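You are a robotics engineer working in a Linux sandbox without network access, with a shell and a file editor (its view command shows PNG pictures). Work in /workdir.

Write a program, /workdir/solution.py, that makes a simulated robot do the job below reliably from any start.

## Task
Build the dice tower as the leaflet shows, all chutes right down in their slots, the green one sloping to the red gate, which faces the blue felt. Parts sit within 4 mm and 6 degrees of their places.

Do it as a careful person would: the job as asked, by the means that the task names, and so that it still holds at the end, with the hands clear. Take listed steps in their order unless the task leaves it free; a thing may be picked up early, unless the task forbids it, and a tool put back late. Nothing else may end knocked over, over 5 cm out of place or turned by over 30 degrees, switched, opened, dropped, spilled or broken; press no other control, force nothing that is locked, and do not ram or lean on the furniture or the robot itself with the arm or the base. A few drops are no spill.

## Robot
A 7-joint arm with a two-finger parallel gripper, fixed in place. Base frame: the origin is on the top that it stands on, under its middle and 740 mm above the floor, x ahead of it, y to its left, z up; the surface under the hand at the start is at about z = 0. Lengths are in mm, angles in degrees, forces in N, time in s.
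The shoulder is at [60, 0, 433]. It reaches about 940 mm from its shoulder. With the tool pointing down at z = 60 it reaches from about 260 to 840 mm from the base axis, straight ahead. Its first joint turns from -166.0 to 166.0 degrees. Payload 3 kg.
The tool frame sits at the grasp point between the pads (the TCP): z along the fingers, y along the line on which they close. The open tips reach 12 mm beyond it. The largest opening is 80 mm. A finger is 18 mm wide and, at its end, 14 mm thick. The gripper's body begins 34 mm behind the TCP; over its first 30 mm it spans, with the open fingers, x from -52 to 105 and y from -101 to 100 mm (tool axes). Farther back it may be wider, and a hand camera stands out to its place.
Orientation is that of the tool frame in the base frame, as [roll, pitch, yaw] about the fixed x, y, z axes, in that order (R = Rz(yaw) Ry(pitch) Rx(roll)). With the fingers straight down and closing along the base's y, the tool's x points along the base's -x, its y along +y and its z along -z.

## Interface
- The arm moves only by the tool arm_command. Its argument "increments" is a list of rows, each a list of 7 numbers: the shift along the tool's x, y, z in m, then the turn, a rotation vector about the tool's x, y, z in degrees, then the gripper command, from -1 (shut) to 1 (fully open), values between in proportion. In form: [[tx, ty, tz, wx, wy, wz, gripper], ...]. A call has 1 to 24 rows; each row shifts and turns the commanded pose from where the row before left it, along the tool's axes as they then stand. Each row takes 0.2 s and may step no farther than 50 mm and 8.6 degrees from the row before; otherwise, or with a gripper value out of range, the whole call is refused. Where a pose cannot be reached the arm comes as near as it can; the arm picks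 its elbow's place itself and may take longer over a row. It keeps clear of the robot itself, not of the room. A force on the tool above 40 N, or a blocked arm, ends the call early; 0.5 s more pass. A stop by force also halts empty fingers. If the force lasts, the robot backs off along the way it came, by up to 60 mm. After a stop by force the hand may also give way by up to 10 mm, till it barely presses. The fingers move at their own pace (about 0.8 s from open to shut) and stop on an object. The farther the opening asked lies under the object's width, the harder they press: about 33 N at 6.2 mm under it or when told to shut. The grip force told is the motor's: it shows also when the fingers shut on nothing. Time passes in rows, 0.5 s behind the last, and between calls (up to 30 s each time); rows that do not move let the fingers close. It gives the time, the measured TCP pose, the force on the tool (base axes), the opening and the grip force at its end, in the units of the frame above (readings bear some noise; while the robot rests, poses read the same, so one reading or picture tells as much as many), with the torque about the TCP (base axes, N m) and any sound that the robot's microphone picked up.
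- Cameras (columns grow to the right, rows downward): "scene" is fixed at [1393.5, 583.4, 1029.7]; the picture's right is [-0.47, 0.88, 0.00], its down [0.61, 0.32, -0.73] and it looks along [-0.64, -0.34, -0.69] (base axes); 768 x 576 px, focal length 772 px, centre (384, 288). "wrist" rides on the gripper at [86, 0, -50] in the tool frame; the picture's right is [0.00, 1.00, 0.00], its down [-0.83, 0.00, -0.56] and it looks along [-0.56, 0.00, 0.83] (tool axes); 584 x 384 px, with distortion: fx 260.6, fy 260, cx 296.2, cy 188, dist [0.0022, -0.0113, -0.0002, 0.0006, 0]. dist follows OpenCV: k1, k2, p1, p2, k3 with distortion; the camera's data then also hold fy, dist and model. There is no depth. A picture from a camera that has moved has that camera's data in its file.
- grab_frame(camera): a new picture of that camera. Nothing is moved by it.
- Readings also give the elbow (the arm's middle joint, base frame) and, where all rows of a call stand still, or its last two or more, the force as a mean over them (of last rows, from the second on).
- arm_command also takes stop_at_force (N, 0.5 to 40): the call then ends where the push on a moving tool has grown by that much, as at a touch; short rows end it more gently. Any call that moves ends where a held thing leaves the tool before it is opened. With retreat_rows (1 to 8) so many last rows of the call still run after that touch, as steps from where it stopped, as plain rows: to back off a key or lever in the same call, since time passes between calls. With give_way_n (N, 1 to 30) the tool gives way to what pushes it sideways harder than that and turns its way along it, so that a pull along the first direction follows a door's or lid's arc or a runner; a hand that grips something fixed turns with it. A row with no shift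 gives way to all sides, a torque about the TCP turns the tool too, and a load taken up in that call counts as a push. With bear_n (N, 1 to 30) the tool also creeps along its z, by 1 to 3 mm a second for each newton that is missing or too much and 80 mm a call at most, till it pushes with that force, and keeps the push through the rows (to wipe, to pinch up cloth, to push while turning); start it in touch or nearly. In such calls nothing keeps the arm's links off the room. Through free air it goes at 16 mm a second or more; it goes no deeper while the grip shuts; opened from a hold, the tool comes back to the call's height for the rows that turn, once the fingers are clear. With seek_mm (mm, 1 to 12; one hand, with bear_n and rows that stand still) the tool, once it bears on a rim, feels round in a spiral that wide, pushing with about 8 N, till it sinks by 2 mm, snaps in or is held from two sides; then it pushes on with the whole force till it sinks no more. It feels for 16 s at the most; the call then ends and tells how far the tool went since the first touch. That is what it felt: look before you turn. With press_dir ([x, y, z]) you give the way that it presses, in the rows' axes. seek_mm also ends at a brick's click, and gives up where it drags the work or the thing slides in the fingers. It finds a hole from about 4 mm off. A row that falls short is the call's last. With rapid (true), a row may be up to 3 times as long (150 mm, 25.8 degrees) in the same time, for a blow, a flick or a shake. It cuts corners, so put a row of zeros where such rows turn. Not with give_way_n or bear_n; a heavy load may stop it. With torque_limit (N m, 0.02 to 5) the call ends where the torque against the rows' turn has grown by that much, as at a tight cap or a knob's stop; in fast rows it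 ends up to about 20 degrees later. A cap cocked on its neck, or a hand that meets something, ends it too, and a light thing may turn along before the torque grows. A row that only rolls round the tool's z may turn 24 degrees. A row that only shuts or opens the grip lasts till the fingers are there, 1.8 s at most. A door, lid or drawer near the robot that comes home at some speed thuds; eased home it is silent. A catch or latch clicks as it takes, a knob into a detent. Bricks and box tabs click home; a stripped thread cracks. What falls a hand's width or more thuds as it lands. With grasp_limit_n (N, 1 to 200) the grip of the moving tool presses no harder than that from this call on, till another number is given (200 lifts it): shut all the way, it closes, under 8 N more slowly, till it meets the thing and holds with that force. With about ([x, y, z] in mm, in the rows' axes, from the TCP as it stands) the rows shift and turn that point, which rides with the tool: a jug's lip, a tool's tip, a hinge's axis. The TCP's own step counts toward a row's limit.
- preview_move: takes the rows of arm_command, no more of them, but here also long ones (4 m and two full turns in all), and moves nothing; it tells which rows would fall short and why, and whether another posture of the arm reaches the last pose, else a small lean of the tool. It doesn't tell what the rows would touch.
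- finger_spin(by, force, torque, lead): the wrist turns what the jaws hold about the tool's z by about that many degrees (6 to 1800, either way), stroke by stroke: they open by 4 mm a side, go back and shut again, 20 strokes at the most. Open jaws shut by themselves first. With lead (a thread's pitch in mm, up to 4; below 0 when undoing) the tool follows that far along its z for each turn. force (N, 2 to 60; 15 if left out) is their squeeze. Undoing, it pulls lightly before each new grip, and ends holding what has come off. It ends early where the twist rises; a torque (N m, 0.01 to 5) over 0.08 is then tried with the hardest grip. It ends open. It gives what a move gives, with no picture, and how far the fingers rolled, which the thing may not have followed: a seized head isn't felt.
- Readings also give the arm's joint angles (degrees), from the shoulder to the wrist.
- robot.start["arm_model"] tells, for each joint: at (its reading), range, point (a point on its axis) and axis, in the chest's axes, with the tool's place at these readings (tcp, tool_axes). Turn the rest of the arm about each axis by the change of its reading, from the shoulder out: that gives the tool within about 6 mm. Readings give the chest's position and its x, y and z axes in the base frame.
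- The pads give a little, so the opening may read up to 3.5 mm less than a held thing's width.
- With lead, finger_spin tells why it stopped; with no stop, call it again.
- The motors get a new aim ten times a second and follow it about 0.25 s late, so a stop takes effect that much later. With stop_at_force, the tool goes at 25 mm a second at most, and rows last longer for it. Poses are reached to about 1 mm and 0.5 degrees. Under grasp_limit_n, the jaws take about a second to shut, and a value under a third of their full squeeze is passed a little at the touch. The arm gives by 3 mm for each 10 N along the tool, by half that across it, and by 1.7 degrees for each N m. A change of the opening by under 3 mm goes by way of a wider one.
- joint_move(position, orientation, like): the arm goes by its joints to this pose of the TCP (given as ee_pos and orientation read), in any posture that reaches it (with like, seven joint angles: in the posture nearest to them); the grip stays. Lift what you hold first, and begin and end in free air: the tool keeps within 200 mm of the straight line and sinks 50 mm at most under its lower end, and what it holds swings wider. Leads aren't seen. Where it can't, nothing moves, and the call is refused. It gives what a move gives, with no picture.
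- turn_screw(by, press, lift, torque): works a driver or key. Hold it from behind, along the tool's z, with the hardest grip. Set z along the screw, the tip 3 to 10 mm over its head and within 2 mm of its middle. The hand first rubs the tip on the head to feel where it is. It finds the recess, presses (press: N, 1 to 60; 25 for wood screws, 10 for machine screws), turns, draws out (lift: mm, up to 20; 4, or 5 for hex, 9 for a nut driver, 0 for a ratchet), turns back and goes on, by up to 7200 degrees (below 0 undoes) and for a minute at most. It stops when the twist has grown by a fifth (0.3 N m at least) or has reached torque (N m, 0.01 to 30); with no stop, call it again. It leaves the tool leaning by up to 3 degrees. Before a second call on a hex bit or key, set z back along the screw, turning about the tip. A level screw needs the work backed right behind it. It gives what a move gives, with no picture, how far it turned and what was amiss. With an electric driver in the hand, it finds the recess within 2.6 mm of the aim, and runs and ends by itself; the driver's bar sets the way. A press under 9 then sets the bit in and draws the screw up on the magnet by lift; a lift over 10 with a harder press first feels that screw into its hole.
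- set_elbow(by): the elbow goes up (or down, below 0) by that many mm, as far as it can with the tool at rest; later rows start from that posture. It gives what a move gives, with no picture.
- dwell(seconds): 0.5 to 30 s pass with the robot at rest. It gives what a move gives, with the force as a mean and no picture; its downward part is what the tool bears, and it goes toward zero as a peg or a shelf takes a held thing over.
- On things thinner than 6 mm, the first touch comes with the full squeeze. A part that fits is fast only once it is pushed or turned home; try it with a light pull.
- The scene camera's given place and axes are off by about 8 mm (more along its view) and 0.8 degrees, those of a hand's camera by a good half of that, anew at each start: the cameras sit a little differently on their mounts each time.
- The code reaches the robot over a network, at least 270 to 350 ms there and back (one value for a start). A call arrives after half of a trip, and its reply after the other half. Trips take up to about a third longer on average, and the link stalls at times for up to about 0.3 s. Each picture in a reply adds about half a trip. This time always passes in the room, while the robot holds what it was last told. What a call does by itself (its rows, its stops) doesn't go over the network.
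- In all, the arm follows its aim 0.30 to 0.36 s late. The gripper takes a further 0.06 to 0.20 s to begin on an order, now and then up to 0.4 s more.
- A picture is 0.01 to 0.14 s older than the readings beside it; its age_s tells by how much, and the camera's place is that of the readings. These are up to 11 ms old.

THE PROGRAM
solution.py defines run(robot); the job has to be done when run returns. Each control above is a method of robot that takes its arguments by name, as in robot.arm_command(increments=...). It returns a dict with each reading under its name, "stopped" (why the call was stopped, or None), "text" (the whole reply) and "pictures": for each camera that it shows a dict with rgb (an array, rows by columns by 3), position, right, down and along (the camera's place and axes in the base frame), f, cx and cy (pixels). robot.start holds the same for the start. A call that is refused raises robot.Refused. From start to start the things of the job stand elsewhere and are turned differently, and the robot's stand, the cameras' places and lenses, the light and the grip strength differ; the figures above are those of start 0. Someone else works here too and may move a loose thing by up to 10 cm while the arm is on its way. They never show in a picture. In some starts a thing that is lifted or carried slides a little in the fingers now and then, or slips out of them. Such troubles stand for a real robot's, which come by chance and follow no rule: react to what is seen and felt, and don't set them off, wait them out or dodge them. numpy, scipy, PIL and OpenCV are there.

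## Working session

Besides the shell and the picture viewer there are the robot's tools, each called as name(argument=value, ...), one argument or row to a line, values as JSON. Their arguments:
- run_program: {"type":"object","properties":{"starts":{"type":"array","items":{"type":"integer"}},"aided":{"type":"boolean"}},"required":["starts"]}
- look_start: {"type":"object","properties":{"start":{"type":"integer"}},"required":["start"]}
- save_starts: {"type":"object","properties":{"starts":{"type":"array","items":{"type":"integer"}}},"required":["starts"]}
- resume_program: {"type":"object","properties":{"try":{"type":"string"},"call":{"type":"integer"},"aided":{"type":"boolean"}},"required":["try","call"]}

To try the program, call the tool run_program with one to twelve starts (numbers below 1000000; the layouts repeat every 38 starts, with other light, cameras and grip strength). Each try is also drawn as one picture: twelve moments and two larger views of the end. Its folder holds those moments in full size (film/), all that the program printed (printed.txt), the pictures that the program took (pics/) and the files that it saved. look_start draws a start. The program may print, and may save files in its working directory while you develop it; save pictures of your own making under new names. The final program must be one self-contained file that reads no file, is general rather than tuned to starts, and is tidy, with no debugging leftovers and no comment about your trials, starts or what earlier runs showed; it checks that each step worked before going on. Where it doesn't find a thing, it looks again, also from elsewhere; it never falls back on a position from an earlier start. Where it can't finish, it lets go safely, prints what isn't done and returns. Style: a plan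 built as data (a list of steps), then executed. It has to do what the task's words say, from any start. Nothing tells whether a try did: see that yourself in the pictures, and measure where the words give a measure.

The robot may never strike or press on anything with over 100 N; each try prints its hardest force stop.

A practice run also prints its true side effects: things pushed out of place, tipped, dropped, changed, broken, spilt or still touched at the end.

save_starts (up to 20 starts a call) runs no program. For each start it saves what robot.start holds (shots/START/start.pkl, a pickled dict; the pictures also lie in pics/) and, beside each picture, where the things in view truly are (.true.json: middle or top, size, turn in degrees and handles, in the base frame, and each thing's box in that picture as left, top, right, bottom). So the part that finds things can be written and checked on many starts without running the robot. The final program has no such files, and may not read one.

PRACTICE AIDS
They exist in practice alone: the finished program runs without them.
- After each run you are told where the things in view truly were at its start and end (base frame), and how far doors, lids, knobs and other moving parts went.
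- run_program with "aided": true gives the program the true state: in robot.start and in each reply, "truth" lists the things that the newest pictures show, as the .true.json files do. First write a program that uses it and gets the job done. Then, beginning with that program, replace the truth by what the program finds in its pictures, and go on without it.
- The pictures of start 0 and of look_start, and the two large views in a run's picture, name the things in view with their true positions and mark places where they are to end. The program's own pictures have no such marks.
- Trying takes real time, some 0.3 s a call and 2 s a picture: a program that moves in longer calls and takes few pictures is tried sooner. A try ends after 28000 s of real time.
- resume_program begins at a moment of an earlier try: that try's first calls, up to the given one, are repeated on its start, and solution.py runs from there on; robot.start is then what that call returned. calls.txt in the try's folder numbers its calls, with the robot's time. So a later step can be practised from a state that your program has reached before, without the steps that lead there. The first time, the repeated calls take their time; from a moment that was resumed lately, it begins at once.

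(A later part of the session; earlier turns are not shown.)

```bash
cd /workdir && cat src/g_*
```

```text
# ------------------------------------------------------------------- knowing the work place

SHAPES = {"base": BASE, "leaflet": LEAFLET, "chute tray": CHUTE_TRAY, "wall tray": WALL_TRAY, "crown": CROWN,
          "first side wall": SIDE_WALL, "second side wall": SIDE_WALL, "green chute": LONG_CHUTE,
          "first yellow chute": SHORT_CHUTE, "second yellow chute": SHORT_CHUTE,
          "red wall": RED_WALL, "blue wall": BLUE_WALL}
# The tray that a plate comes on, and its slot in that tray's rack.
RACKS = {"first side wall": ("chute tray", -55, -65), "second side wall": ("chute tray", -55, 5),
         "green chute": ("chute tray", 55, 75), "first yellow chute": ("chute tray", 55, 5),
         "second yellow chute": ("chute tray", 55, -65),
         "red wall": ("wall tray", -55, -65), "blue wall": ("wall tray", -55, 5)}
TRAYS = ("chute tray", "wall tray")
RACK_TOPS = (("chute tray", -55, -30), ("chute tray", 55, 40), ("chute tray", 55, -30), ("wall tray", -55, -30))
PAINT = {SIDE_WALL: "sand", LONG_CHUTE: "green", SHORT_CHUTE: "yellow", RED_WALL: "red", BLUE_WALL: "blue", CROWN: "stone"}
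FLOOR = grid(span(2000, 81), -205 * 1.2 ** np.arange(14), 0)       # past the table's front edge, in the table's frame
DOWN = ry(180)
RAISED = (-15, 0, 115, 0, 105, 0)          # joints 2 to 7 with the hand high and the elbow over the shoulder
# Sets of views, each a choice of turns from the outward direction, of elevations and of distances.
WIDE_VIEWS = [((0, 25, -25), (75, 62, 50, 40), (400, 470, 340)), ((90, -90, 60, -60, 120, -120), (60, 50, 40), (400, 470, 340))]
CLOSE_VIEWS = [((0, 25, -25), (85, 72, 55, 40), (200, 250, 310)), ((80, 110, 50), (55, 65, 42), (200, 250, 310)),
               ((-80, -110, -50), (55, 65, 42), (200, 250, 310))]


def up(mm):
    return shift(0, 0, mm)


def viewpoint(target, azimuth, elevation, distance):
    """The tool pose from which the wrist camera looks at a point."""
    return shift(*target) @ rz(azimuth) @ ry(90 + elevation) @ rz(90) @ up(-distance) @ inv(MOUNT)


def outward(point, *turns):
    """Compass directions, counted from the one that leads from the shoulder to a point."""
    return [heading(point - SHOULDER) + turn for turn in turns]


def lying(shape):
    """The ways in which a part can lie on the table, with its top toward x."""
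    return [ry(90) @ rz(turn) for turn in ((90, -90, 0, 180) if shape is CROWN else (90, -90))]


def stances_of(shape):
    """All the ways in which a part is likely to come to rest."""
    return lying(shape) + [np.eye(4), DOWN] * (shape is CROWN)


def covering_balls(shape, pose):
    radius = max(10.0, shape.half.min())
    axes = [middle + span(max(half - radius / 2, 0), int(np.ceil(half / radius)))
            if half > radius else middle for middle, half in zip(shape.middle, shape.half)]
    centres = apply(pose, grid(*axes))
    return np.c_[centres, np.full(len(centres), radius)]


class Room:
    """Keeps track of where the things are, looks at them, and moves the arm between them."""

    def __init__(self, robot):
        self.hand = Hand(robot)
        self.things = {name: Thing(name, shape) for name, shape in SHAPES.items()}
        self.correction = {"wrist": np.eye(4), "scene": np.eye(4)}
        self.white = {}
        self.margin = 25.0
        self.limits = []
        self.racked = set(RACKS)
        self.built = []

    # ---- what is where

    @property
    def tower(self):
        return self.things["base"].pose @ TOWER

    def known(self, without=()):
        return [thing for thing in self.things.values() if thing.pose is not None and thing.name not in without]

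    def table_frame(self):
        """From the kit's row on the table: x leads from tray to tray, y toward the leaflet (a mirrored frame will do)."""
        first, second, leaflet = (self.things[name].pose[:3, 3] for name in (*TRAYS, "leaflet"))
        along = unit(second - first)
        back = unit(leaflet - first - along * ((leaflet - first) @ along))
        return frame(np.array([along, back, Z]).T, first)

    def fence(self):
        """Boxes behind the leaflet and past both trays: the arm stays over the table, for walls may stand there."""
        table = self.table_frame()
        leaflet, tray = (apply(inv(table), self.things[name].pose[:3, 3]) for name in ("leaflet", TRAYS[1]))
        return [(table @ shift(x, y), np.full(3, 2000.0))
                for x, y in ((0, leaflet[1] + 2230), (-2400, 0), (tray[0] + 2400, 0))]

    def boxes(self, without=()):
        out = list(self.limits)
        for thing in self.known(without):
            if thing.shape is LEAFLET:
                out.append((thing.pose @ BOARD @ shift(0, 60, 153), np.array([210, 60, 154]) + self.margin + 3))
            elif thing.name in TRAYS:
                out.append((thing.pose @ up(6), np.array([125, 130, 7]) + self.margin))
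                out.append((thing.pose @ shift(-55, -30, 13), np.array([35, 50, 13]) + self.margin))
            elif not thing.held:
                out.append(thing.box(self.margin))
        return out

    def in_hand(self):
        return next((thing for thing in self.known() if thing.held), None)

    def load(self):
        part = self.in_hand()
        return np.r_[finger_balls(self.hand.opening), covering_balls(part.shape, part.pose) if part else NO_LOAD]

    def set_pose(self, name, pose):
        """Notes a thing's new place, and that of all that stands in it."""
        thing = self.things[name]
        for part, (tray, x, y) in RACKS.items():
            if tray == name and part in self.racked:
                self.things[part].pose = pose @ shift(x, y, TRAY_FLOOR)
        if name == "base":
            for part in self.built:
                self.things[part].pose = pose @ inv(thing.pose) @ self.things[part].pose
        thing.pose = pose

    def solid(self, points, without):
        """Which of some points lie in the table or in a thing on it."""
        return np.any([points[:, 2] <= 0] + [thing.shape.contains(apply(inv(thing.pose), points))
                                             for thing in self.known(without)], 0)

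    def is_clear(self, points, without):
        return not self.solid(points, [without]).any()

    def ground(self, point):
        """The height of the table under a point, or of the tray, rack or base that stands there."""
        heights = np.array([TRAY_FLOOR, 13.3, 20, 26, 27.5])
        return heights[self.solid(point * [1, 1, 0] + np.outer(heights - 0.2, Z), [*RACKS, "crown"])].max(initial=0)

    # ---- moving and looking

    def carrying_risk(self, points):
        """Grows where it is unwise to carry things: toward the table's front edge, and high up."""
        return 7 * ramp(-apply(inv(self.table_frame()), points)[..., 1], -20, 150) ** 2 + 8 * ramp(points[..., 2], 280, 600)

    def go(self, q):
        for margin in (30.0, 15.0):
            way = route(self.hand.q, q, self.boxes(), self.load(), margin, self.in_hand() and self.carrying_risk)
            if way:
                for posture in way:
                    self.hand.hop(posture)
                self.hand.rest()
                return
        raise OutOfReach("no free way for the arm")

    def picture(self, camera="wrist", data=None):
        data = data or self.hand.order("grab_frame", camera=camera)["pictures"][camera]
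        return Picture(data, self.correction[camera], self.hand.q, self.hand.opening, camera == "wrist",
                       self.white.get(camera))

    def look(self, target, azimuths, elevations, distances, thing=None):
        """Takes a wrist picture of a point from the handiest of the given views; earlier ones are preferred."""
        boxes, load, best, posture = self.boxes(), self.load(), -np.inf, None
        views = [(0.01 * i + 0.06 * j + 0.12 * k, viewpoint(target, azimuth, elevation, distance))
                 for (i, azimuth), (j, elevation), (k, distance)
                 in itertools.product(enumerate(azimuths), enumerate(elevations), enumerate(distances))]
        for cost, pose in sorted(views, key=lambda view: view[0]):
            if worth(1.0) - cost < best:
                break
            cost += max(0, 1 - room_at([pose], boxes, load) / 22)
            value, _, q = best_posture([[pose]], boxes, self.hand.q, load, step=7.0)
            if thing is not None and value - cost > best:
                cost += 1.5 * self.hidden_share(thing, (pose @ MOUNT)[:3, 3])
            if value - cost > best:
                best, posture = value - cost, q
        if posture is None:
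            raise OutOfReach("no place to look from")
        self.go(posture)
        return self.picture()

    def hidden_share(self, thing, eye):
        points = apply(thing.pose, thing.shape.points[::7])
        hidden = np.zeros(len(points), bool)
        for other in self.known([thing.name]):
            if not other.held:
                hidden |= other.shape.hides(apply(inv(other.pose), eye), apply(inv(other.pose), points))
        return hidden.mean()

    def measure(self, name, pictures, doubt, enough, pivot=(0, 0, 0)):
        """Refines a thing's place by its edges, if they are found well enough; tells whether they were."""
        thing = self.things[name]
        found = Thing(name, thing.shape, thing.pose, thing.held)
        result = fit(pictures, found, self.known([name]), doubt, pivot)
        if result.quality >= enough:
            self.set_pose(name, found.pose)
        return result.quality >= enough

    def confirm_base(self, picture):
        """Tells whether a picture shows the base near its place; a small change counts only in part."""
        before = self.things["base"].pose
        if not self.measure("base", [picture], (1.5, 1.5, 0, 0, 0, 0.7), 0.45, TOWER[:3, 3]):
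            return False
        distance, angle = gap(before @ TOWER, self.tower)
        if distance < 2.3 and angle < 1.5:
            self.set_pose("base", before)
            self.measure("base", [picture], (0.15, 0.15, 0, 0, 0, 0.12), 0.0, TOWER[:3, 3])
        return True

    # ---- finding the kit

    def mask_leaflet(self, pictures):
        """Keeps the leaflet's drawings from being taken for the parts that they show."""
        pose = self.things["leaflet"].pose
        for picture in pictures if pose is not None else ():
            picture.block(apply(pose, on_board(span(210, 9), span(153, 7) + 153)))

    def survey(self):
        """Finds the large things in the scene camera's pictures, with the arm raised out of their way."""
        hand, start = self.hand, self.hand.robot.start["pictures"]["scene"]
        pictures = [self.picture("scene", start)]
        self.white["scene"] = pictures[0].white
        eye, along = pictures[0].pose[:3, 3], pictures[0].pose[:3, 2]
        middle = eye - along * eye[2] / along[2]
        area = middle + grid(span(480, 17), span(480, 17), (0, 160))

        def in_view(q):
            view = Picture(start, np.eye(4), q, 80, False, self.white["scene"])
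            return view.free[view.index(view.project(area))].mean()

        hand.move(up(max(0, 440 - hand.aim[2, 3])) @ hand.aim)
        wanted = ["leaflet", "base", *TRAYS]
        raised = sorted((np.r_[azimuth, RAISED] for azimuth in outward(middle, 0, 30, -30)), key=in_view, reverse=True)
        for q, enough in zip(raised, (0.75, 0.7, 0.58)):
            hand.hop(q)
            hand.rest()
            pictures.append(self.picture("scene"))
            for name in list(wanted):
                pose, quality = SIGNS[name].spot(pictures, middle, 700)
                trace("spot", name, quality)
                if quality > enough:
                    self.set_pose(name, pose)
                    wanted.remove(name)
                self.mask_leaflet(pictures)
            if not wanted:
                self.limits = self.fence()
                return
        raise Trouble("cannot find the " + " and the ".join(wanted))

    def overview(self, point, turns=(0, 45, -45, 90, -90)):
        picture = self.look(point, outward(point, *turns), (75, 62, 50), (400, 470, 340))
        self.white.setdefault("wrist", picture.white)
        return picture

    def locate(self, name):
        """Finds a thing near its last known place from above, and measures it roughly."""
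        thing = self.things[name]
        centre = apply(thing.pose, thing.shape.middle)
        pictures = []
        for turns in ((0, 45, -45, 90, -90), (70, 110, 140), (-70, -110, -140)):
            pictures.append(self.overview(centre, turns))
            if name != "leaflet":
                self.mask_leaflet(pictures[-1:])
            pose, quality = SIGNS[name].spot(pictures, centre, 200, step=7.0)
            trace("spot", name, quality)
            if quality > 0.55:
                found = Thing(name, thing.shape, pose)
                if fit(pictures, found, [], (5, 5, 0, 0, 0, 2.5)).quality > 0.45 or quality > 0.72:
                    self.set_pose(name, found.pose)
                    return pictures
        raise Trouble(f"cannot find the {name}")

    def spot_crown(self, picture, around, radius):
        self.mask_leaflet([picture])
        pose, quality = SIGNS["crown"].spot([picture], around, radius, (TRAY_FLOOR, 0), step=7.0)
        trace("spot crown", quality)
        if quality < 0.8:
            return False
        pose, _ = SIGNS["crown"].spot([picture], pose[:3, 3], 50, (self.ground(pose[:3, 3]),), step=4.0)
        self.things["crown"].pose = pose
        return self.measure("crown", [picture], (3, 3, 0, 0, 0, 3), 0.3)

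    def calibrate_camera(self):
        """Measures the wrist camera's mount on the base, then finds all things again with that camera."""
        base = self.things["base"]
        self.correction["wrist"][:] = np.eye(4)
        overviews = self.locate("base")
        target = apply(base.pose, (-25, 0, 28))
        pictures = [self.look(target, outward(target, *turns), elevations, (165, 200, 240))
                    for turns, elevations in (((0, 20, -20), (85, 75)), ((80, 100, 60), (60, 70)),
                                              ((-80, -100, -60), (60, 70)), ((0, 25, -25), (42, 50)))]
        quality = calibrate(pictures, base, self.correction["wrist"])
        trace("calibrate", quality, untwist(self.correction["wrist"]))
        if min(quality) < 0.35:
            raise Trouble("the pictures of the base do not agree")
        self.locate("leaflet")
        overviews = self.locate("wall tray") + overviews + self.locate("chute tray")
        any(self.spot_crown(picture, self.things["wall tray"].pose[:3, 3], 420) for picture in overviews)
        self.margin, self.limits = 2.0, self.fence()


    # ---- finding a part that has gone astray

    def seek_in(self, part, views, around, radius):
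        """Takes such of some views as the arm can reach; if they show the part, notes its rough pose and returns them."""
        pictures = []
        for turns, elevations, distances in views:
            with contextlib.suppress(OutOfReach):
                pictures.append(self.look(around, outward(around, *turns), elevations, distances))
        if len(pictures) < 2:
            return None
        alike = [apply(other.pose, other.shape.points) for other in self.known([part.name]) if other.shape is part.shape]
        if part.shape is BLUE_WALL:
            alike.append(apply(self.things["base"].pose, np.c_[FELT, np.full(4, TRAY_FLOOR)]))
        if part.shape is CROWN:
            alike.append(apply(self.table_frame(), FLOOR))
        searched = [copy.copy(picture) for picture in pictures]
        for picture in searched:
            picture.free = picture.free.copy()
            for points in alike:
                picture.block(points)
        self.mask_leaflet(searched)
        pose, quality = silhouette(part.shape, PAINT[part.shape]).seek(searched, around, radius,
                                                                      lying(part.shape) + [np.eye(4), DOWN])
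        trace("seek", part.name, quality, pose is not None and apply(pose, part.shape.middle))
        if quality < 0.6:
            return None
        part.pose = pose
        return pictures

    def inspect(self, part):
        """Measures from close by how a part lies; returns the pictures, or None and forgets its pose if it isn't there."""
        middle = part.shape.middle
        pictures = self.seek_in(part, CLOSE_VIEWS, apply(part.pose, middle), 90)
        if pictures:
            turned = [part.pose @ shift(*middle) @ turn @ shift(*-middle) for turn in (rx(0), rx(180), ry(180), rz(180))]
            part.pose, quality = best_fit(pictures, part, turned, self.known([part.name]), ([4] * 6, [2] * 6, [1] * 6), middle)
            trace("inspect", quality, apply(part.pose, middle), part.pose[2, :3])
            if quality > 0.52:
                return pictures
        part.pose = None
        return None

    def seek(self, part, last_seen):
        """Finds a part wherever and however it lies: round the place where it was last seen, then all over the table."""
        pictures = self.inspect(part) if part.pose is not None else None
        for around in [last_seen] + [self.things[name].pose[:3, 3] for name in ("base", *TRAYS, "leaflet")]:
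            if not pictures and self.seek_in(part, WIDE_VIEWS, around * [1, 1, 0], 320):
                pictures = self.inspect(part)
        if not pictures:
            raise Trouble(f"cannot find the {part.name}")
        return pictures
```

```bash
cd /workdir && cat src/h_* 
```

```text
# ------------------------------------------------------------------------- grips and fittings

# A way to hold a part: the tool's pose in the part's frame, the pose that the tool comes from,
# the width between the pads, and how awkward it is.
Grip = namedtuple("Grip", "pose hover width cost")

# How a part goes into its place. Into a slot it always goes along its own -z.
#   seats:    the poses that it may end in
#   grips:    the usual ways to hold it, which suit the tower; none where it is set down as it happens to be held
#   approach: offsets from the seat that lead up to it
#   force:    the push that counts as a touch
#   in_tower: whether seats and offsets are given in the tower's frame, rather than the robot's
#   mouth:    the least height over the seat at which it can catch; 0 where it only has to be set down
#   play:     sideways offsets to try in turn where it catches: well outside the mouth, and at it
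#   let_go:   how far short of the seat the fingers have to let go of it
#   guides:   parts of the tower that it has to pass through or over
Fitting = namedtuple("Fitting", "part seats grips approach force in_tower mouth play let_go guides",
                     defaults=(False, 0.0, (), 0.0, ()))

SIDE_WALLS = ("first side wall", "second side wall")
END_WALLS = ("red wall", "blue wall")
HOVER = 45.0


def search_pattern(pitch, doubt, reach):
    """Offsets on a grid within an ellipse, the likeliest first."""
    offsets = grid(np.arange(-12, 13) * pitch, np.arange(-12, 13) * pitch, 0)
    offsets = offsets[np.linalg.norm(offsets[:, :2] / reach, axis=1) <= 1]
    return offsets[np.argsort(np.log1p((offsets[:, :2] / doubt) ** 2).sum(1), kind="stable")[1:]]


WALL_PLAY = (search_pattern(1.2, (2.4, 0.9), (14.5, 2.7)),) * 2
CHUTE_PLAY = search_pattern(1.0, (4, 0.7), (9, 1.3)), search_pattern(1.0, (0.5, 2), (1.3, 3.2))
CROWN_PLAY = (search_pattern(2.0, (9, 9), (5, 5)),) * 2


def fingertip(turn):
    """The lowest point of the shut fingers in the tool's frame, for a tool that is turned like this."""
    lean = turn[2, 0]
    return np.array([-9 * np.sign(lean) * (abs(lean) > 0.1), 0, 12])


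def jaws_for(grip):
    return min(80, grip.width + 9) if grip.width > 20 else 34


def finger_points(opening, path):
    """Points that fill the room which the fingers sweep along a straight path of the tool."""
    one = np.concatenate([grid(span(9, 5), opening / 2 + max(0, -z - 8) * 0.5 + np.linspace(0, 14, 4), z)
                          for z in (12, 8, 3, -2, -7, -13, -20, -28)])
    return np.concatenate([apply(between(*path, share), np.r_[one, one * [1, -1, 1]])
                           for share in (0, 0.3, 0.55, 0.75, 0.9, 1)])


def from_above(pose, width, cost):
    return Grip(pose, up(HOVER) @ pose, width, cost)


def edge_grips(part, depth, steepest):
    """Grips on a plate's top edge, upright or tilted in its plane, with the fingertips so far down as the palm allows."""
    shape, grips = SHAPES[part], []
    for tilt, turn in itertools.product(sorted(range(-steepest, steepest + 1, 10), key=abs), (0, 180)):
        pose = rz(turn) @ ry(tilt) @ DOWN
        sunk = min(depth + apply(pose, fingertip(pose))[2], (28 - shape.half[0] * abs(pose[2, 0])) / abs(pose[2, 2]))
        grips.append(from_above(up(shape.middle[2] * 2 - sunk) @ pose, 5, abs(tilt) / 100))
    return grips


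def pinches(shape):
    """Where the fingers can hold a part: frames whose y is the closing line, each with the width along that."""
    if shape is CROWN:
        one_side = [(shift(x, 33.2, 17), 11) for x in (0, -15, 15)] + [(shift(0, 33, 15) @ rx(90), 30)]
        return [(rz(side) @ pinch, width) for side in (0, 90, 180, 270) for pinch, width in one_side]
    width, height = 2 * shape.half[0], 2 * shape.middle[2]
    heights = (57, 101, 146) if height > 100 else (height - 20, height - 8)
    found = [(up(z) @ rz(90), width + 0.9) for z in heights]
    found += [(shift(x, 0, z), 5) for x in (0, 15 - width / 2, width / 2 - 15) for z in (10, *heights[-2:])]
    return found + [(shift(x, 0, height / 2) @ rx(90), height + 0.9) for x in (0, -16, 16) if height < 100]


def any_grips(shape, pose):
    """All grips from above on a part that lies at a pose: deep ones, and such with the very tips, for a flat plate."""
    grips, body = [], [(shift(*shape.middle), shape.half)]
    for (pinch, width), turn in itertools.product(pinches(shape), (0, 180)):
        for roll in np.arange(0, 360, 7.5 if width > 20 else 15):
            tool = pinch @ rz(turn) @ ry(roll)
            lean = pose @ tool
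            if lean[2, 2] > -0.45 or abs(lean[2, 1]) > 0.75:
                continue
            cost = np.linalg.norm(pinch[:3, 3] - shape.middle) / 400
            pads = [(4 * Z, cost), (fingertip(lean) + 3 * unit(lean[2, :3] * [1, 0, 1]), cost + 0.1)]
            for pad, cost in pads[:1 + (width > 20)]:
                at = tool @ shift(*-pad)
                grip = Grip(at, at @ up(-HOVER), width, cost)
                if (box_clearance(place_balls((at[None, :3, :3], at[None, :3, 3]), BALLS.tool), body)[0] > 3
                        and not shape.contains(finger_points(jaws_for(grip), (grip.hover, at))).any()):
                    grips.append(grip)
    return sorted(grips, key=lambda grip: grip.cost)


def wall_fitting(part, side, let_go=0.0):
    """A wall on the side of the tower that faces so many degrees from the felt; end walls come in from the side."""
    out, is_end = rz(side)[:3, 0], part in END_WALLS
    seats = [shift(*out * WALL_OFFSET) @ rz(turn) for turn in ((90, -90) if is_end else (0,))]
    grips = edge_grips(part, 7 + let_go if let_go else 36, 30 if is_end else 40)
    approach = [out * 25 * is_end + Z * (TAB + 38), Z * (TAB + 34), Z * (TAB + 5)]
    return Fitting(part, seats, grips, approach, 7, True, TAB + 0.3, WALL_PLAY, let_go)


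def chute_fitting(part, slot, nose):
    depth = (28 - SLOTS[slot][2] * SLOTS[slot][0]) * np.sqrt(2) + SLOT_WIDTH / 2
    seats = [up(1.3) @ slot_frame(slot) @ rz(turn) @ up(-nose) for turn in (0, 180)]
    grips = edge_grips(part, 25, 20 if slot == "top" else 0)
    approach = [seats[0][:3, 2] * (nose + depth + out) for out in (50, 22, 6)]
    return Fitting(part, seats, grips, approach, 4, True, depth - 10, CHUTE_PLAY, guides=SIDE_WALLS)


def crown_fitting():
    seats = [up(WALL_HEIGHT - SKIRT) @ rz(turn) for turn in (0, 90, 180, 270)]
    grips = [from_above(up(height) @ rz(side) @ shift(0, 33.2) @ rz(turn) @ ry(tilt) @ DOWN, 11,
                        abs(tilt) / 150 + (height > 20) / 10)
             for height, tilts in ((19.5, (0, 15, -15, 30, -30)), (25.5, (15, -15, 30, -30, 42, -42)))
             for tilt in tilts for side in (0, 90, 180, 270) for turn in (0, 180)]
    approach = [Z * (SKIRT + height) for height in (35, 20, 6)]
    return Fitting("crown", seats, grips, approach, 5, True, SKIRT - 1, CROWN_PLAY, guides=SIDE_WALLS + END_WALLS)


FITTINGS = {fitting.part: fitting for fitting in (
    wall_fitting("first side wall", 90), wall_fitting("second side wall", -90),
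    chute_fitting("green chute", "low", 34), chute_fitting("first yellow chute", "middle", 14),
    chute_fitting("second yellow chute", "top", 14),
    wall_fitting("red wall", 0), wall_fitting("blue wall", 180, let_go=13), crown_fitting())}
```

```bash
cd /workdir && cat src/i_* 
```

```text
# ------------------------------------------------------------------------------ handling parts


class Handler(Room):
    """Takes parts and sets them down."""

    def __init__(self, robot):
        super().__init__(robot)
        self.way_out = []
        self.tried = []         # the grips taken so far, each with the part's name
        self.slots = {}         # the rack slots that plates were taken from
        self.astray = {}        # the parts that do not stand ready, each with the place where it was last seen

    def leave(self):
        """Backs out of a narrow place the way that the hand came."""
        way, self.way_out = self.way_out, []
        if way:
            self.hand.move(*way, mm=8)

    def site(self, fitting):
        return self.tower if fitting.in_tower else np.eye(4)

    def paths(self, fitting, grip, site=None):
        """For each seat, the tool's path from free air to where it lets go."""
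        site = self.site(fitting) if site is None else site
        return [[site @ shift(*offset) @ seat @ grip for offset in fitting.approach]
                + [site @ seat @ up(fitting.let_go) @ grip] for seat in fitting.seats]

    def placings(self, part, fitting, grip, width):
        """For each seat that a grip can serve: its index, and the postures before it as usable_postures gives them."""
        if fitting.grips:
            boxes, fingers = self.boxes([part.name, *self.built]), finger_balls(14)
        else:
            boxes, fingers = self.boxes([part.name]), NO_LOAD
        for index, path in enumerate(self.paths(fitting, grip)):
            if room_at(path, boxes, fingers) < 0:
                continue
            if not fitting.grips:
                path.append(path[-1] @ up(-HOVER))
                if not all(self.is_clear(finger_points(width + 2, leg) + 2.7 * Z, part.name) for leg in zip(path, path[1:])):
                    continue
            yield index, *usable_postures(path, boxes, fingers, step=5.0)

    def bring(self, part, fitting):
        """Carries the held part to the handiest seat's approach; returns that seat's index."""
        hand = self.hand
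        options = [(worth(ease) - strain - np.linalg.norm(q - hand.q) / 900, index, q)
                   for index, *ways in self.placings(part, fitting, inv(part.pose), hand.opening)
                   for q, ease, strain in zip(*ways)]
        if not options:
            raise OutOfReach(f"the place for the {part.name} is out of reach")
        _, index, q = max(options, key=lambda option: option[0])
        self.go(q)
        return index

    # ---- taking

    def approaches(self, part, pose, grip):
        """The postures from which a grip can be taken on a part at a pose, as usable_postures gives them."""
        path, opening = [pose @ grip.hover, pose @ grip.pose], jaws_for(grip)
        boxes, is_astray = self.boxes([part.name]), part.name in self.astray
        fingers = finger_balls(opening)[4 if is_astray else 2:]
        if room_at(path, boxes, fingers) < 0 or not self.is_clear(finger_points(opening + 1, path) + 2.7 * Z, part.name):
            return np.zeros((0, 7)), np.zeros(0), np.zeros(0)
        return usable_postures(path + [up(HOVER) @ path[1]] * is_astray, boxes, fingers)

    def choose_grip(self, part, grips, fitting):
        """The grip, and the posture before it, that suit both picking and placing and keep the carry short; or None."""
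        best, choice = -np.inf, None
        for grip in grips:
            cost = grip.cost + 0.2 * sum(name == part.name and sum(gap(pose, grip.pose)) < 14 for name, pose in self.tried)
            if worth(1.0) - cost < best:
                continue
            picks, pick_ease, pick_strain = self.approaches(part, part.pose, grip)
            if not len(picks) or worth(pick_ease.max()) - cost < best:
                continue
            for _, places, place_ease, place_strain in self.placings(part, fitting, grip.pose, grip.width):
                value = (worth(np.minimum(pick_ease[:, None], place_ease)) - cost - (pick_strain[:, None] + place_strain) / 2
                         - np.linalg.norm(picks[:, None] - places, axis=2) / 900
                         - np.linalg.norm(picks - self.hand.q, axis=1)[:, None] / 4000).max(1, initial=-np.inf)
                if value.max() > best:
                    best, choice = value.max(), (grip, picks[value.argmax()])
                if best > worth(pick_ease.max()) - cost - 0.15:
                    break
        trace("grip", part.name, choice and untwist(choice[0].pose @ DOWN), choice and choice[0].width, best, choice and choice[1])
        return choice

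    def take(self, part, grip, q, pictures):
        """Grips a part and lifts it; a last picture on the way refines what the given ones have shown."""
        hand = self.hand
        self.tried.append((part.name, grip.pose))
        self.go(q)
        hand.set_jaws(jaws_for(grip))
        pictures = [*pictures, self.picture()]
        doubt = [0.5] * 6 if part.name in self.astray else (0.7, 0.7, 0.1, 0.2, 0.1, 0.5)
        if not (self.measure(part.name, pictures[-1:], doubt, 0.4) and self.measure(part.name, pictures, doubt, 0.4)):
            raise Trouble(f"the {part.name} has moved")
        hover, at = part.pose @ grip.hover, part.pose @ grip.pose
        self.way_out = [hover]
        hand.move(between(hover, at, 0.42), mm=10)
        if not hand.feel(at, force=5, mm=1.5 if part.name in self.astray else 3):
            hand.settle()
        elif hand.pose[2, 3] < at[2, 3] + 3.5:
            trace("touched", (hand.pose - at)[:3, 3])
            hand.move(up(0.5) @ hand.aim)
        else:
            raise Trouble(f"the fingers met something at the {part.name}")
        if grip.width > 20:
            hand.shut_gently()
        else:
            hand.set_jaws(0)
        trace("closed", hand.opening)
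        if abs(hand.opening - grip.width) > 2.5 + grip.width / 30:
            hand.set_jaws(jaws_for(grip))
            raise Trouble(f"the fingers missed the {part.name}")
        slip = untwist(inv(self.picture().tool) @ at)
        trace("in hand", slip)
        if part.name in self.racked:
            self.racked.remove(part.name)
            self.slots[part.name] = part.pose
        part.pose, part.held = twist(slip * [1, 0, 1, 0, 1, 0]) @ inv(grip.pose), True
        self.way_out = [up(HOVER + 10) @ hand.aim]
        if hand.feel(up(22) @ hand.aim, force=15, mm=4):
            raise Trouble(f"the {part.name} is stuck")
        self.leave()
        self.check_hold(part, self.picture())

    def check_hold(self, part, picture):
        """Makes sure that a part is still held, and measures how it lies in the fingers unless it is seen edge-on."""
        if self.hand.opening < 2:
            raise Trouble(f"the {part.name} has slipped out")
        tool = inv(part.pose)
        if self.hand.opening < 8 or self.measure(part.name, [picture], (1, 1, 1, 0.5, 0.5, 0.5), 0.6, tool[:3, 3]):
            return
        sagged = [shift(*picture.tool[2, :3] * -sag) @ part.pose for sag in range(-12, 22, 4)]
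        doubt = np.r_[1.5, 1.5, 1.5, 1 + 2 * np.abs(tool[:3, 1])]
        pose, quality = best_fit([picture], part, sagged, [], [doubt], tool[:3, 3])
        if quality > 0.53:
            part.pose = pose

    # ---- setting down

    def hand_error(self, part, picture):
        """How far the held part is from where the hand was told to have it."""
        return apply(picture.tool, part.pose[:3, 3]) - apply(self.hand.aim, part.pose[:3, 3])

    def feel_in(self, part, fitting, place, error):
        """Slides the held part into its place; where it catches, backs off and tries again a little to the side.

        It may hang lower in the fingers than it was taken: a stop well inside the mouth counts as the seat,
        and beside an upright slot a touch on the ledge tells a catch from a seat that is met very early.
        """
        hand = self.hand

        def tool(offset, height):
            return shift(*-error) @ place @ shift(*offset) @ up(height) @ inv(part.pose)

        def height_now():
            return (inv(place) @ hand.pose @ part.pose)[2, 3]

        centre = offset = np.zeros(3)
        has_ledge = part.shape is not CROWN and place[2, 2] > 0.9
        lowest, tries, way = np.inf, iter(()), [tool(offset, height_now() - 1.5)]
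        while True:
            hand.feel(*way, tool(offset, fitting.let_go or -6), force=fitting.force)
            height = height_now()
            trace("feel", bool(hand.stopped), offset[:2], height, untwist(inv(place) @ hand.pose @ part.pose))
            if height < -4:
                raise Trouble(f"there is nothing under the {part.name}")
            if height < fitting.mouth - 3:
                return
            if has_ledge:
                beside, has_ledge = Y * np.copysign(8, (place - self.tower)[:3, 3] @ place[:3, 1]), False
                hand.move(tool(offset, height + 25), tool(beside, height + 25), mm=6)
                hand.feel(tool(beside, fitting.mouth - 5), force=fitting.force, mm=2)
                sag = height_now() - fitting.mouth
                trace("ledge", sag)
                part.pose = part.pose @ up(-sag)
                if height - sag < fitting.mouth - 3:
                    way = [tool(beside, fitting.mouth + 4), tool(offset, fitting.mouth + 4)]
                    continue
                height -= sag
                way = [tool(beside, height + 4)]
            else:
                way = [tool(offset, height + 4)]
            if height < lowest - 4:
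                lowest, centre, tries = height, offset, iter(fitting.play[int(height < fitting.mouth + 12)])
            step = next(tries, None)
            if step is None:
                raise Catch(f"the {part.name} does not go in")
            offset = centre + step
            way.append(tool(offset, height + 4))

    def release(self, part, place, way_out):
        self.hand.set_jaws(self.hand.opening + 10)
        part.pose, part.held = place, False
        self.way_out = [way_out]

    def laid(self, part, spot, yaw, stance, margin):
        """The pose of a part that rests with its middle over a spot, and points just over the ground under and round it."""
        half = np.abs(stance[:3, :3]) @ part.shape.half
        ground = shift(*spot[:2], self.ground(spot)) @ rz(yaw)
        area = apply(ground, grid(*(span(size + margin, int(size / 2) + 8) for size in half[:2]), 2))
        return ground @ up(half[2]) @ stance @ shift(*-part.shape.middle), area

    def free_places(self, part, stances):
        """Poses in which a part would rest on a clear and level spot, the handiest first; each with its stance's index."""
        table, boxes = self.table_frame(), self.boxes([part.name, *TRAYS]) + STAND
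        length = apply(inv(table), self.things[TRAYS[1]].pose[:3, 3])[0]
        spots = [apply(self.things[tray].pose, (x, y, 0)) for tray, x, y in RACK_TOPS]
        spots += list(apply(table, grid(np.arange(-90, length + 91, 45), np.arange(-90, 181, 45), 0)))
        for spot in sorted(spots, key=lambda spot: abs(np.hypot(*(spot - SHOULDER)[:2]) - 470)):
            if any(self.ground(beside) != self.ground(spot) for beside in spot + grid((-15, 15), (-15, 15), 0)):
                continue
            for (index, stance), turn in itertools.product(enumerate(stances), range(0, 360, 45)):
                pose, area = self.laid(part, spot, heading(SHOULDER - spot) + turn, stance, 12)
                if (apply(inv(table), area)[:, 1].min() > -130 and self.is_clear(area, part.name)
                        and box_clearance(np.pad(area, ((0, 0), (0, 1)))[None], boxes)[0] > 0):
                    yield index, pose

    def resting(self, part, stances, next_grips=None):
        """A fitting for free places; given a list of next grips for each stance, those where one is easy to take."""
        seats = (pose for index, pose in self.free_places(part, stances) if next_grips is None
                 or any(self.approaches(part, pose, grip)[1].max(initial=0) > 0.4 for grip in next_grips[index]))
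        return Fitting(part.name, list(itertools.islice(seats, 40)), (), [Z * HOVER, Z * 14], 3)

    def parking(self, part):
        """A fitting for the empty slots that a plate can stand in."""
        slots = [slot for name, slot in self.slots.items() if RACKS[name][:2] == RACKS.get(part.name, ())[:2]]
        if part.shape is SIDE_WALL:
            slots += [self.tower @ rz(side) @ shift(0, WALL_OFFSET) for side in (0, 90, 180, 270)]
        seats = [slot @ rz(turn) for slot in slots for turn in (0, 180)
                 if all(gap(slot, self.things[name].pose)[0] > 10 for name in self.built)]
        depth = 17.6 if part.name in SIDE_WALLS + END_WALLS else 11.6
        return Fitting(part.name, seats, (), [Z * (depth + 38), Z * (depth + 8)], 4, False, depth, WALL_PLAY)

    def berths(self, part):
        """Fittings for the places where a part may be set down, the best first.

        If it cannot be stood up, it is laid down so that it can be from there; at last it is laid down anyhow.
        """
        fitting, upright = FITTINGS[part.name], [self.parking(part)]
        if part.name not in SIDE_WALLS + END_WALLS:
            upright.append(self.resting(part, [np.eye(4)], [fitting.grips[:8]]))
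        elif part.name in self.astray:
            upright.append(fitting._replace(grips=(), let_go=0.0))
        yield from upright
        righting = [[grip for grip in any_grips(part.shape, stance) if grip.pose[2, 2] < -0.45 and any(
            ease.max(initial=0) > 0.3 for berth in upright for _, _, ease, _ in self.placings(part, berth, grip.pose, grip.width))]
            for stance in lying(part.shape)]
        yield self.resting(part, lying(part.shape), righting)
        yield self.resting(part, stances_of(part.shape))

    def set_down(self, part, berth):
        """Sets the held part down at the handiest seat of a berth."""
        hand = self.hand
        index = self.bring(part, berth)
        self.check_hold(part, self.picture())
        path, place = self.paths(berth, inv(part.pose))[index], self.site(berth) @ berth.seats[index]
        trace("put down", berth.in_tower, berth.mouth, place[:3, 3], place[2, :3])
        self.way_out = path[-3::-1]
        if hand.feel(*path[:-1], force=5, mm=2.5):
            hand.move(up(4) @ hand.aim)
        if berth.mouth:
            self.feel_in(part, berth, place, self.hand_error(part, self.picture()))
        elif not hand.feel(up(-10) @ path[-1], force=berth.force, mm=0.8):
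            raise Trouble(f"there is nothing under the {part.name}")
        self.release(part, place, hand.aim @ up(-HOVER))
        self.astray[part.name] = apply(place, part.shape.middle)
        if place[2, 2] > 0.9:
            del self.astray[part.name]
        if berth.in_tower:
            self.built.append(part.name)

    def put_down(self, part, berths):
        """Sets the held part down at the first of some berths where that works."""
        for berth in berths:
            with contextlib.suppress(OutOfReach, Catch):
                self.set_down(part, berth)
            self.leave()
            if not part.held:
                return
        raise OutOfReach(f"there is nowhere to put the {part.name}")

    # ---- getting back a part that is astray

    def drags(self, part, stance):
        """The poses to which a part could slide, sinking into a stance where there is room; each with how handy it is."""
        yaw, boxes = heading((part.pose @ inv(stance))[:3, 0]), self.boxes([part.name]) + [COLUMN]
        for turn in range(0, 360, 15):
            pose = part.pose
            for length in range(10, 161, 10):
                pose = shift(*10 * rz(turn)[:3, 0]) @ pose
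                if not self.is_clear(apply(pose, part.shape.points) + 2.7 * Z, part.name):
                    break
                spot = apply(pose, part.shape.middle)
                flat, area = self.laid(part, spot, yaw, stance, 22)
                if self.is_clear(apply(flat, part.shape.points) + 2 * Z, part.name):
                    pose = flat
                headroom = box_clearance(np.r_[spot[:2], 170, 0][None, None], boxes)[0]
                yield (0.3 * ramp(headroom, 0, 140) - 2 * self.solid(area, [part.name]).mean() - self.carrying_risk(spot) / 10
                       - 0.5 * ramp(abs(np.hypot(*(spot - SHOULDER)[:2]) - 470), 80, 400) - abs(length - 40) / 1200), pose

    def choose_drag(self, part):
        """Where to draw a part to, with the tool's path for that and its first posture. Spots that offer a grip come first."""
        stance = max(stances_of(part.shape), key=lambda stance: stance[2, :3] @ part.pose[2, :3])
        grips, points = any_grips(part.shape, stance)[::3], apply(part.pose, part.shape.points)
        goals = [pose for _, pose in sorted(self.drags(part, stance), key=lambda option: -option[0])[:80:2]]
        goals.sort(key=lambda pose: not any(self.approaches(part, pose, grip)[1].max(initial=0) > 0.3 for grip in grips))
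        middle = apply(part.pose, part.shape.middle)
        rise = up(points[:, 2].max() - middle[2] + 30)
        for goal, share, tilt in itertools.product(goals[:8], (0, 0.6), (0, 20, 38, 52)):
            way = apply(goal, part.shape.middle) - middle
            touch = middle + share * (points[(points @ way).argmax()] - middle)
            turns = [rz(yaw) @ ry(side * tilt) @ DOWN for yaw in range(0, 360, 20) for side in (1, -1)[:1 + bool(tilt)]]
            starts = [shift(*touch) @ turn @ shift(*-fingertip(turn)) for turn in turns]
            paths = [[rise @ start, start, shift(*way) @ start] for start in starts]
            _, index, q = best_posture(paths, self.boxes([part.name]), self.hand.q, finger_balls(0)[4:], 8.0)
            if q is not None:
                trace("drag", middle, way, tilt, share)
                return goal, paths[index], q
        raise OutOfReach(f"there is no grip on the {part.name} as it lies")

    def drag(self, part):
        """Draws a part that cannot be gripped to a handier spot, with the shut fingertips pressing on it."""
        hand = self.hand
        goal, (over, start, end), q = self.choose_drag(part)
        hand.set_jaws(0)
        self.go(q)
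        self.way_out = [over]
        if hand.feel(up(-20) @ start, force=3, mm=2):
            hand.wipe((end - start)[:3, 3] * [1, 1, 0], force=5)
            part.pose, self.way_out = goal, [over @ inv(start) @ hand.aim]
        self.leave()

    def rescue(self, part):
        """Finds a part that is astray and handles it once, so that it stands ready or is a step nearer to that."""
        berths, fitting = self.berths(part), FITTINGS[part.name]
        if not part.held:
            pictures = self.seek(part, self.astray[part.name])
            if part.pose[2, 2] > np.cos(np.radians(2.5)) and self.choose_grip(part, fitting.grips, fitting):
                del self.astray[part.name]
                return
            grips = [grip for grip in any_grips(part.shape, part.pose) if len(self.approaches(part, part.pose, grip)[0])]
            for berth in berths if grips else ():
                choice = self.choose_grip(part, grips, berth)
                if choice:
                    break
            else:
                self.drag(part)
                return
            berths = itertools.chain([berth], berths)
            self.take(part, *choice, pictures)
        self.put_down(part, berths)
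```

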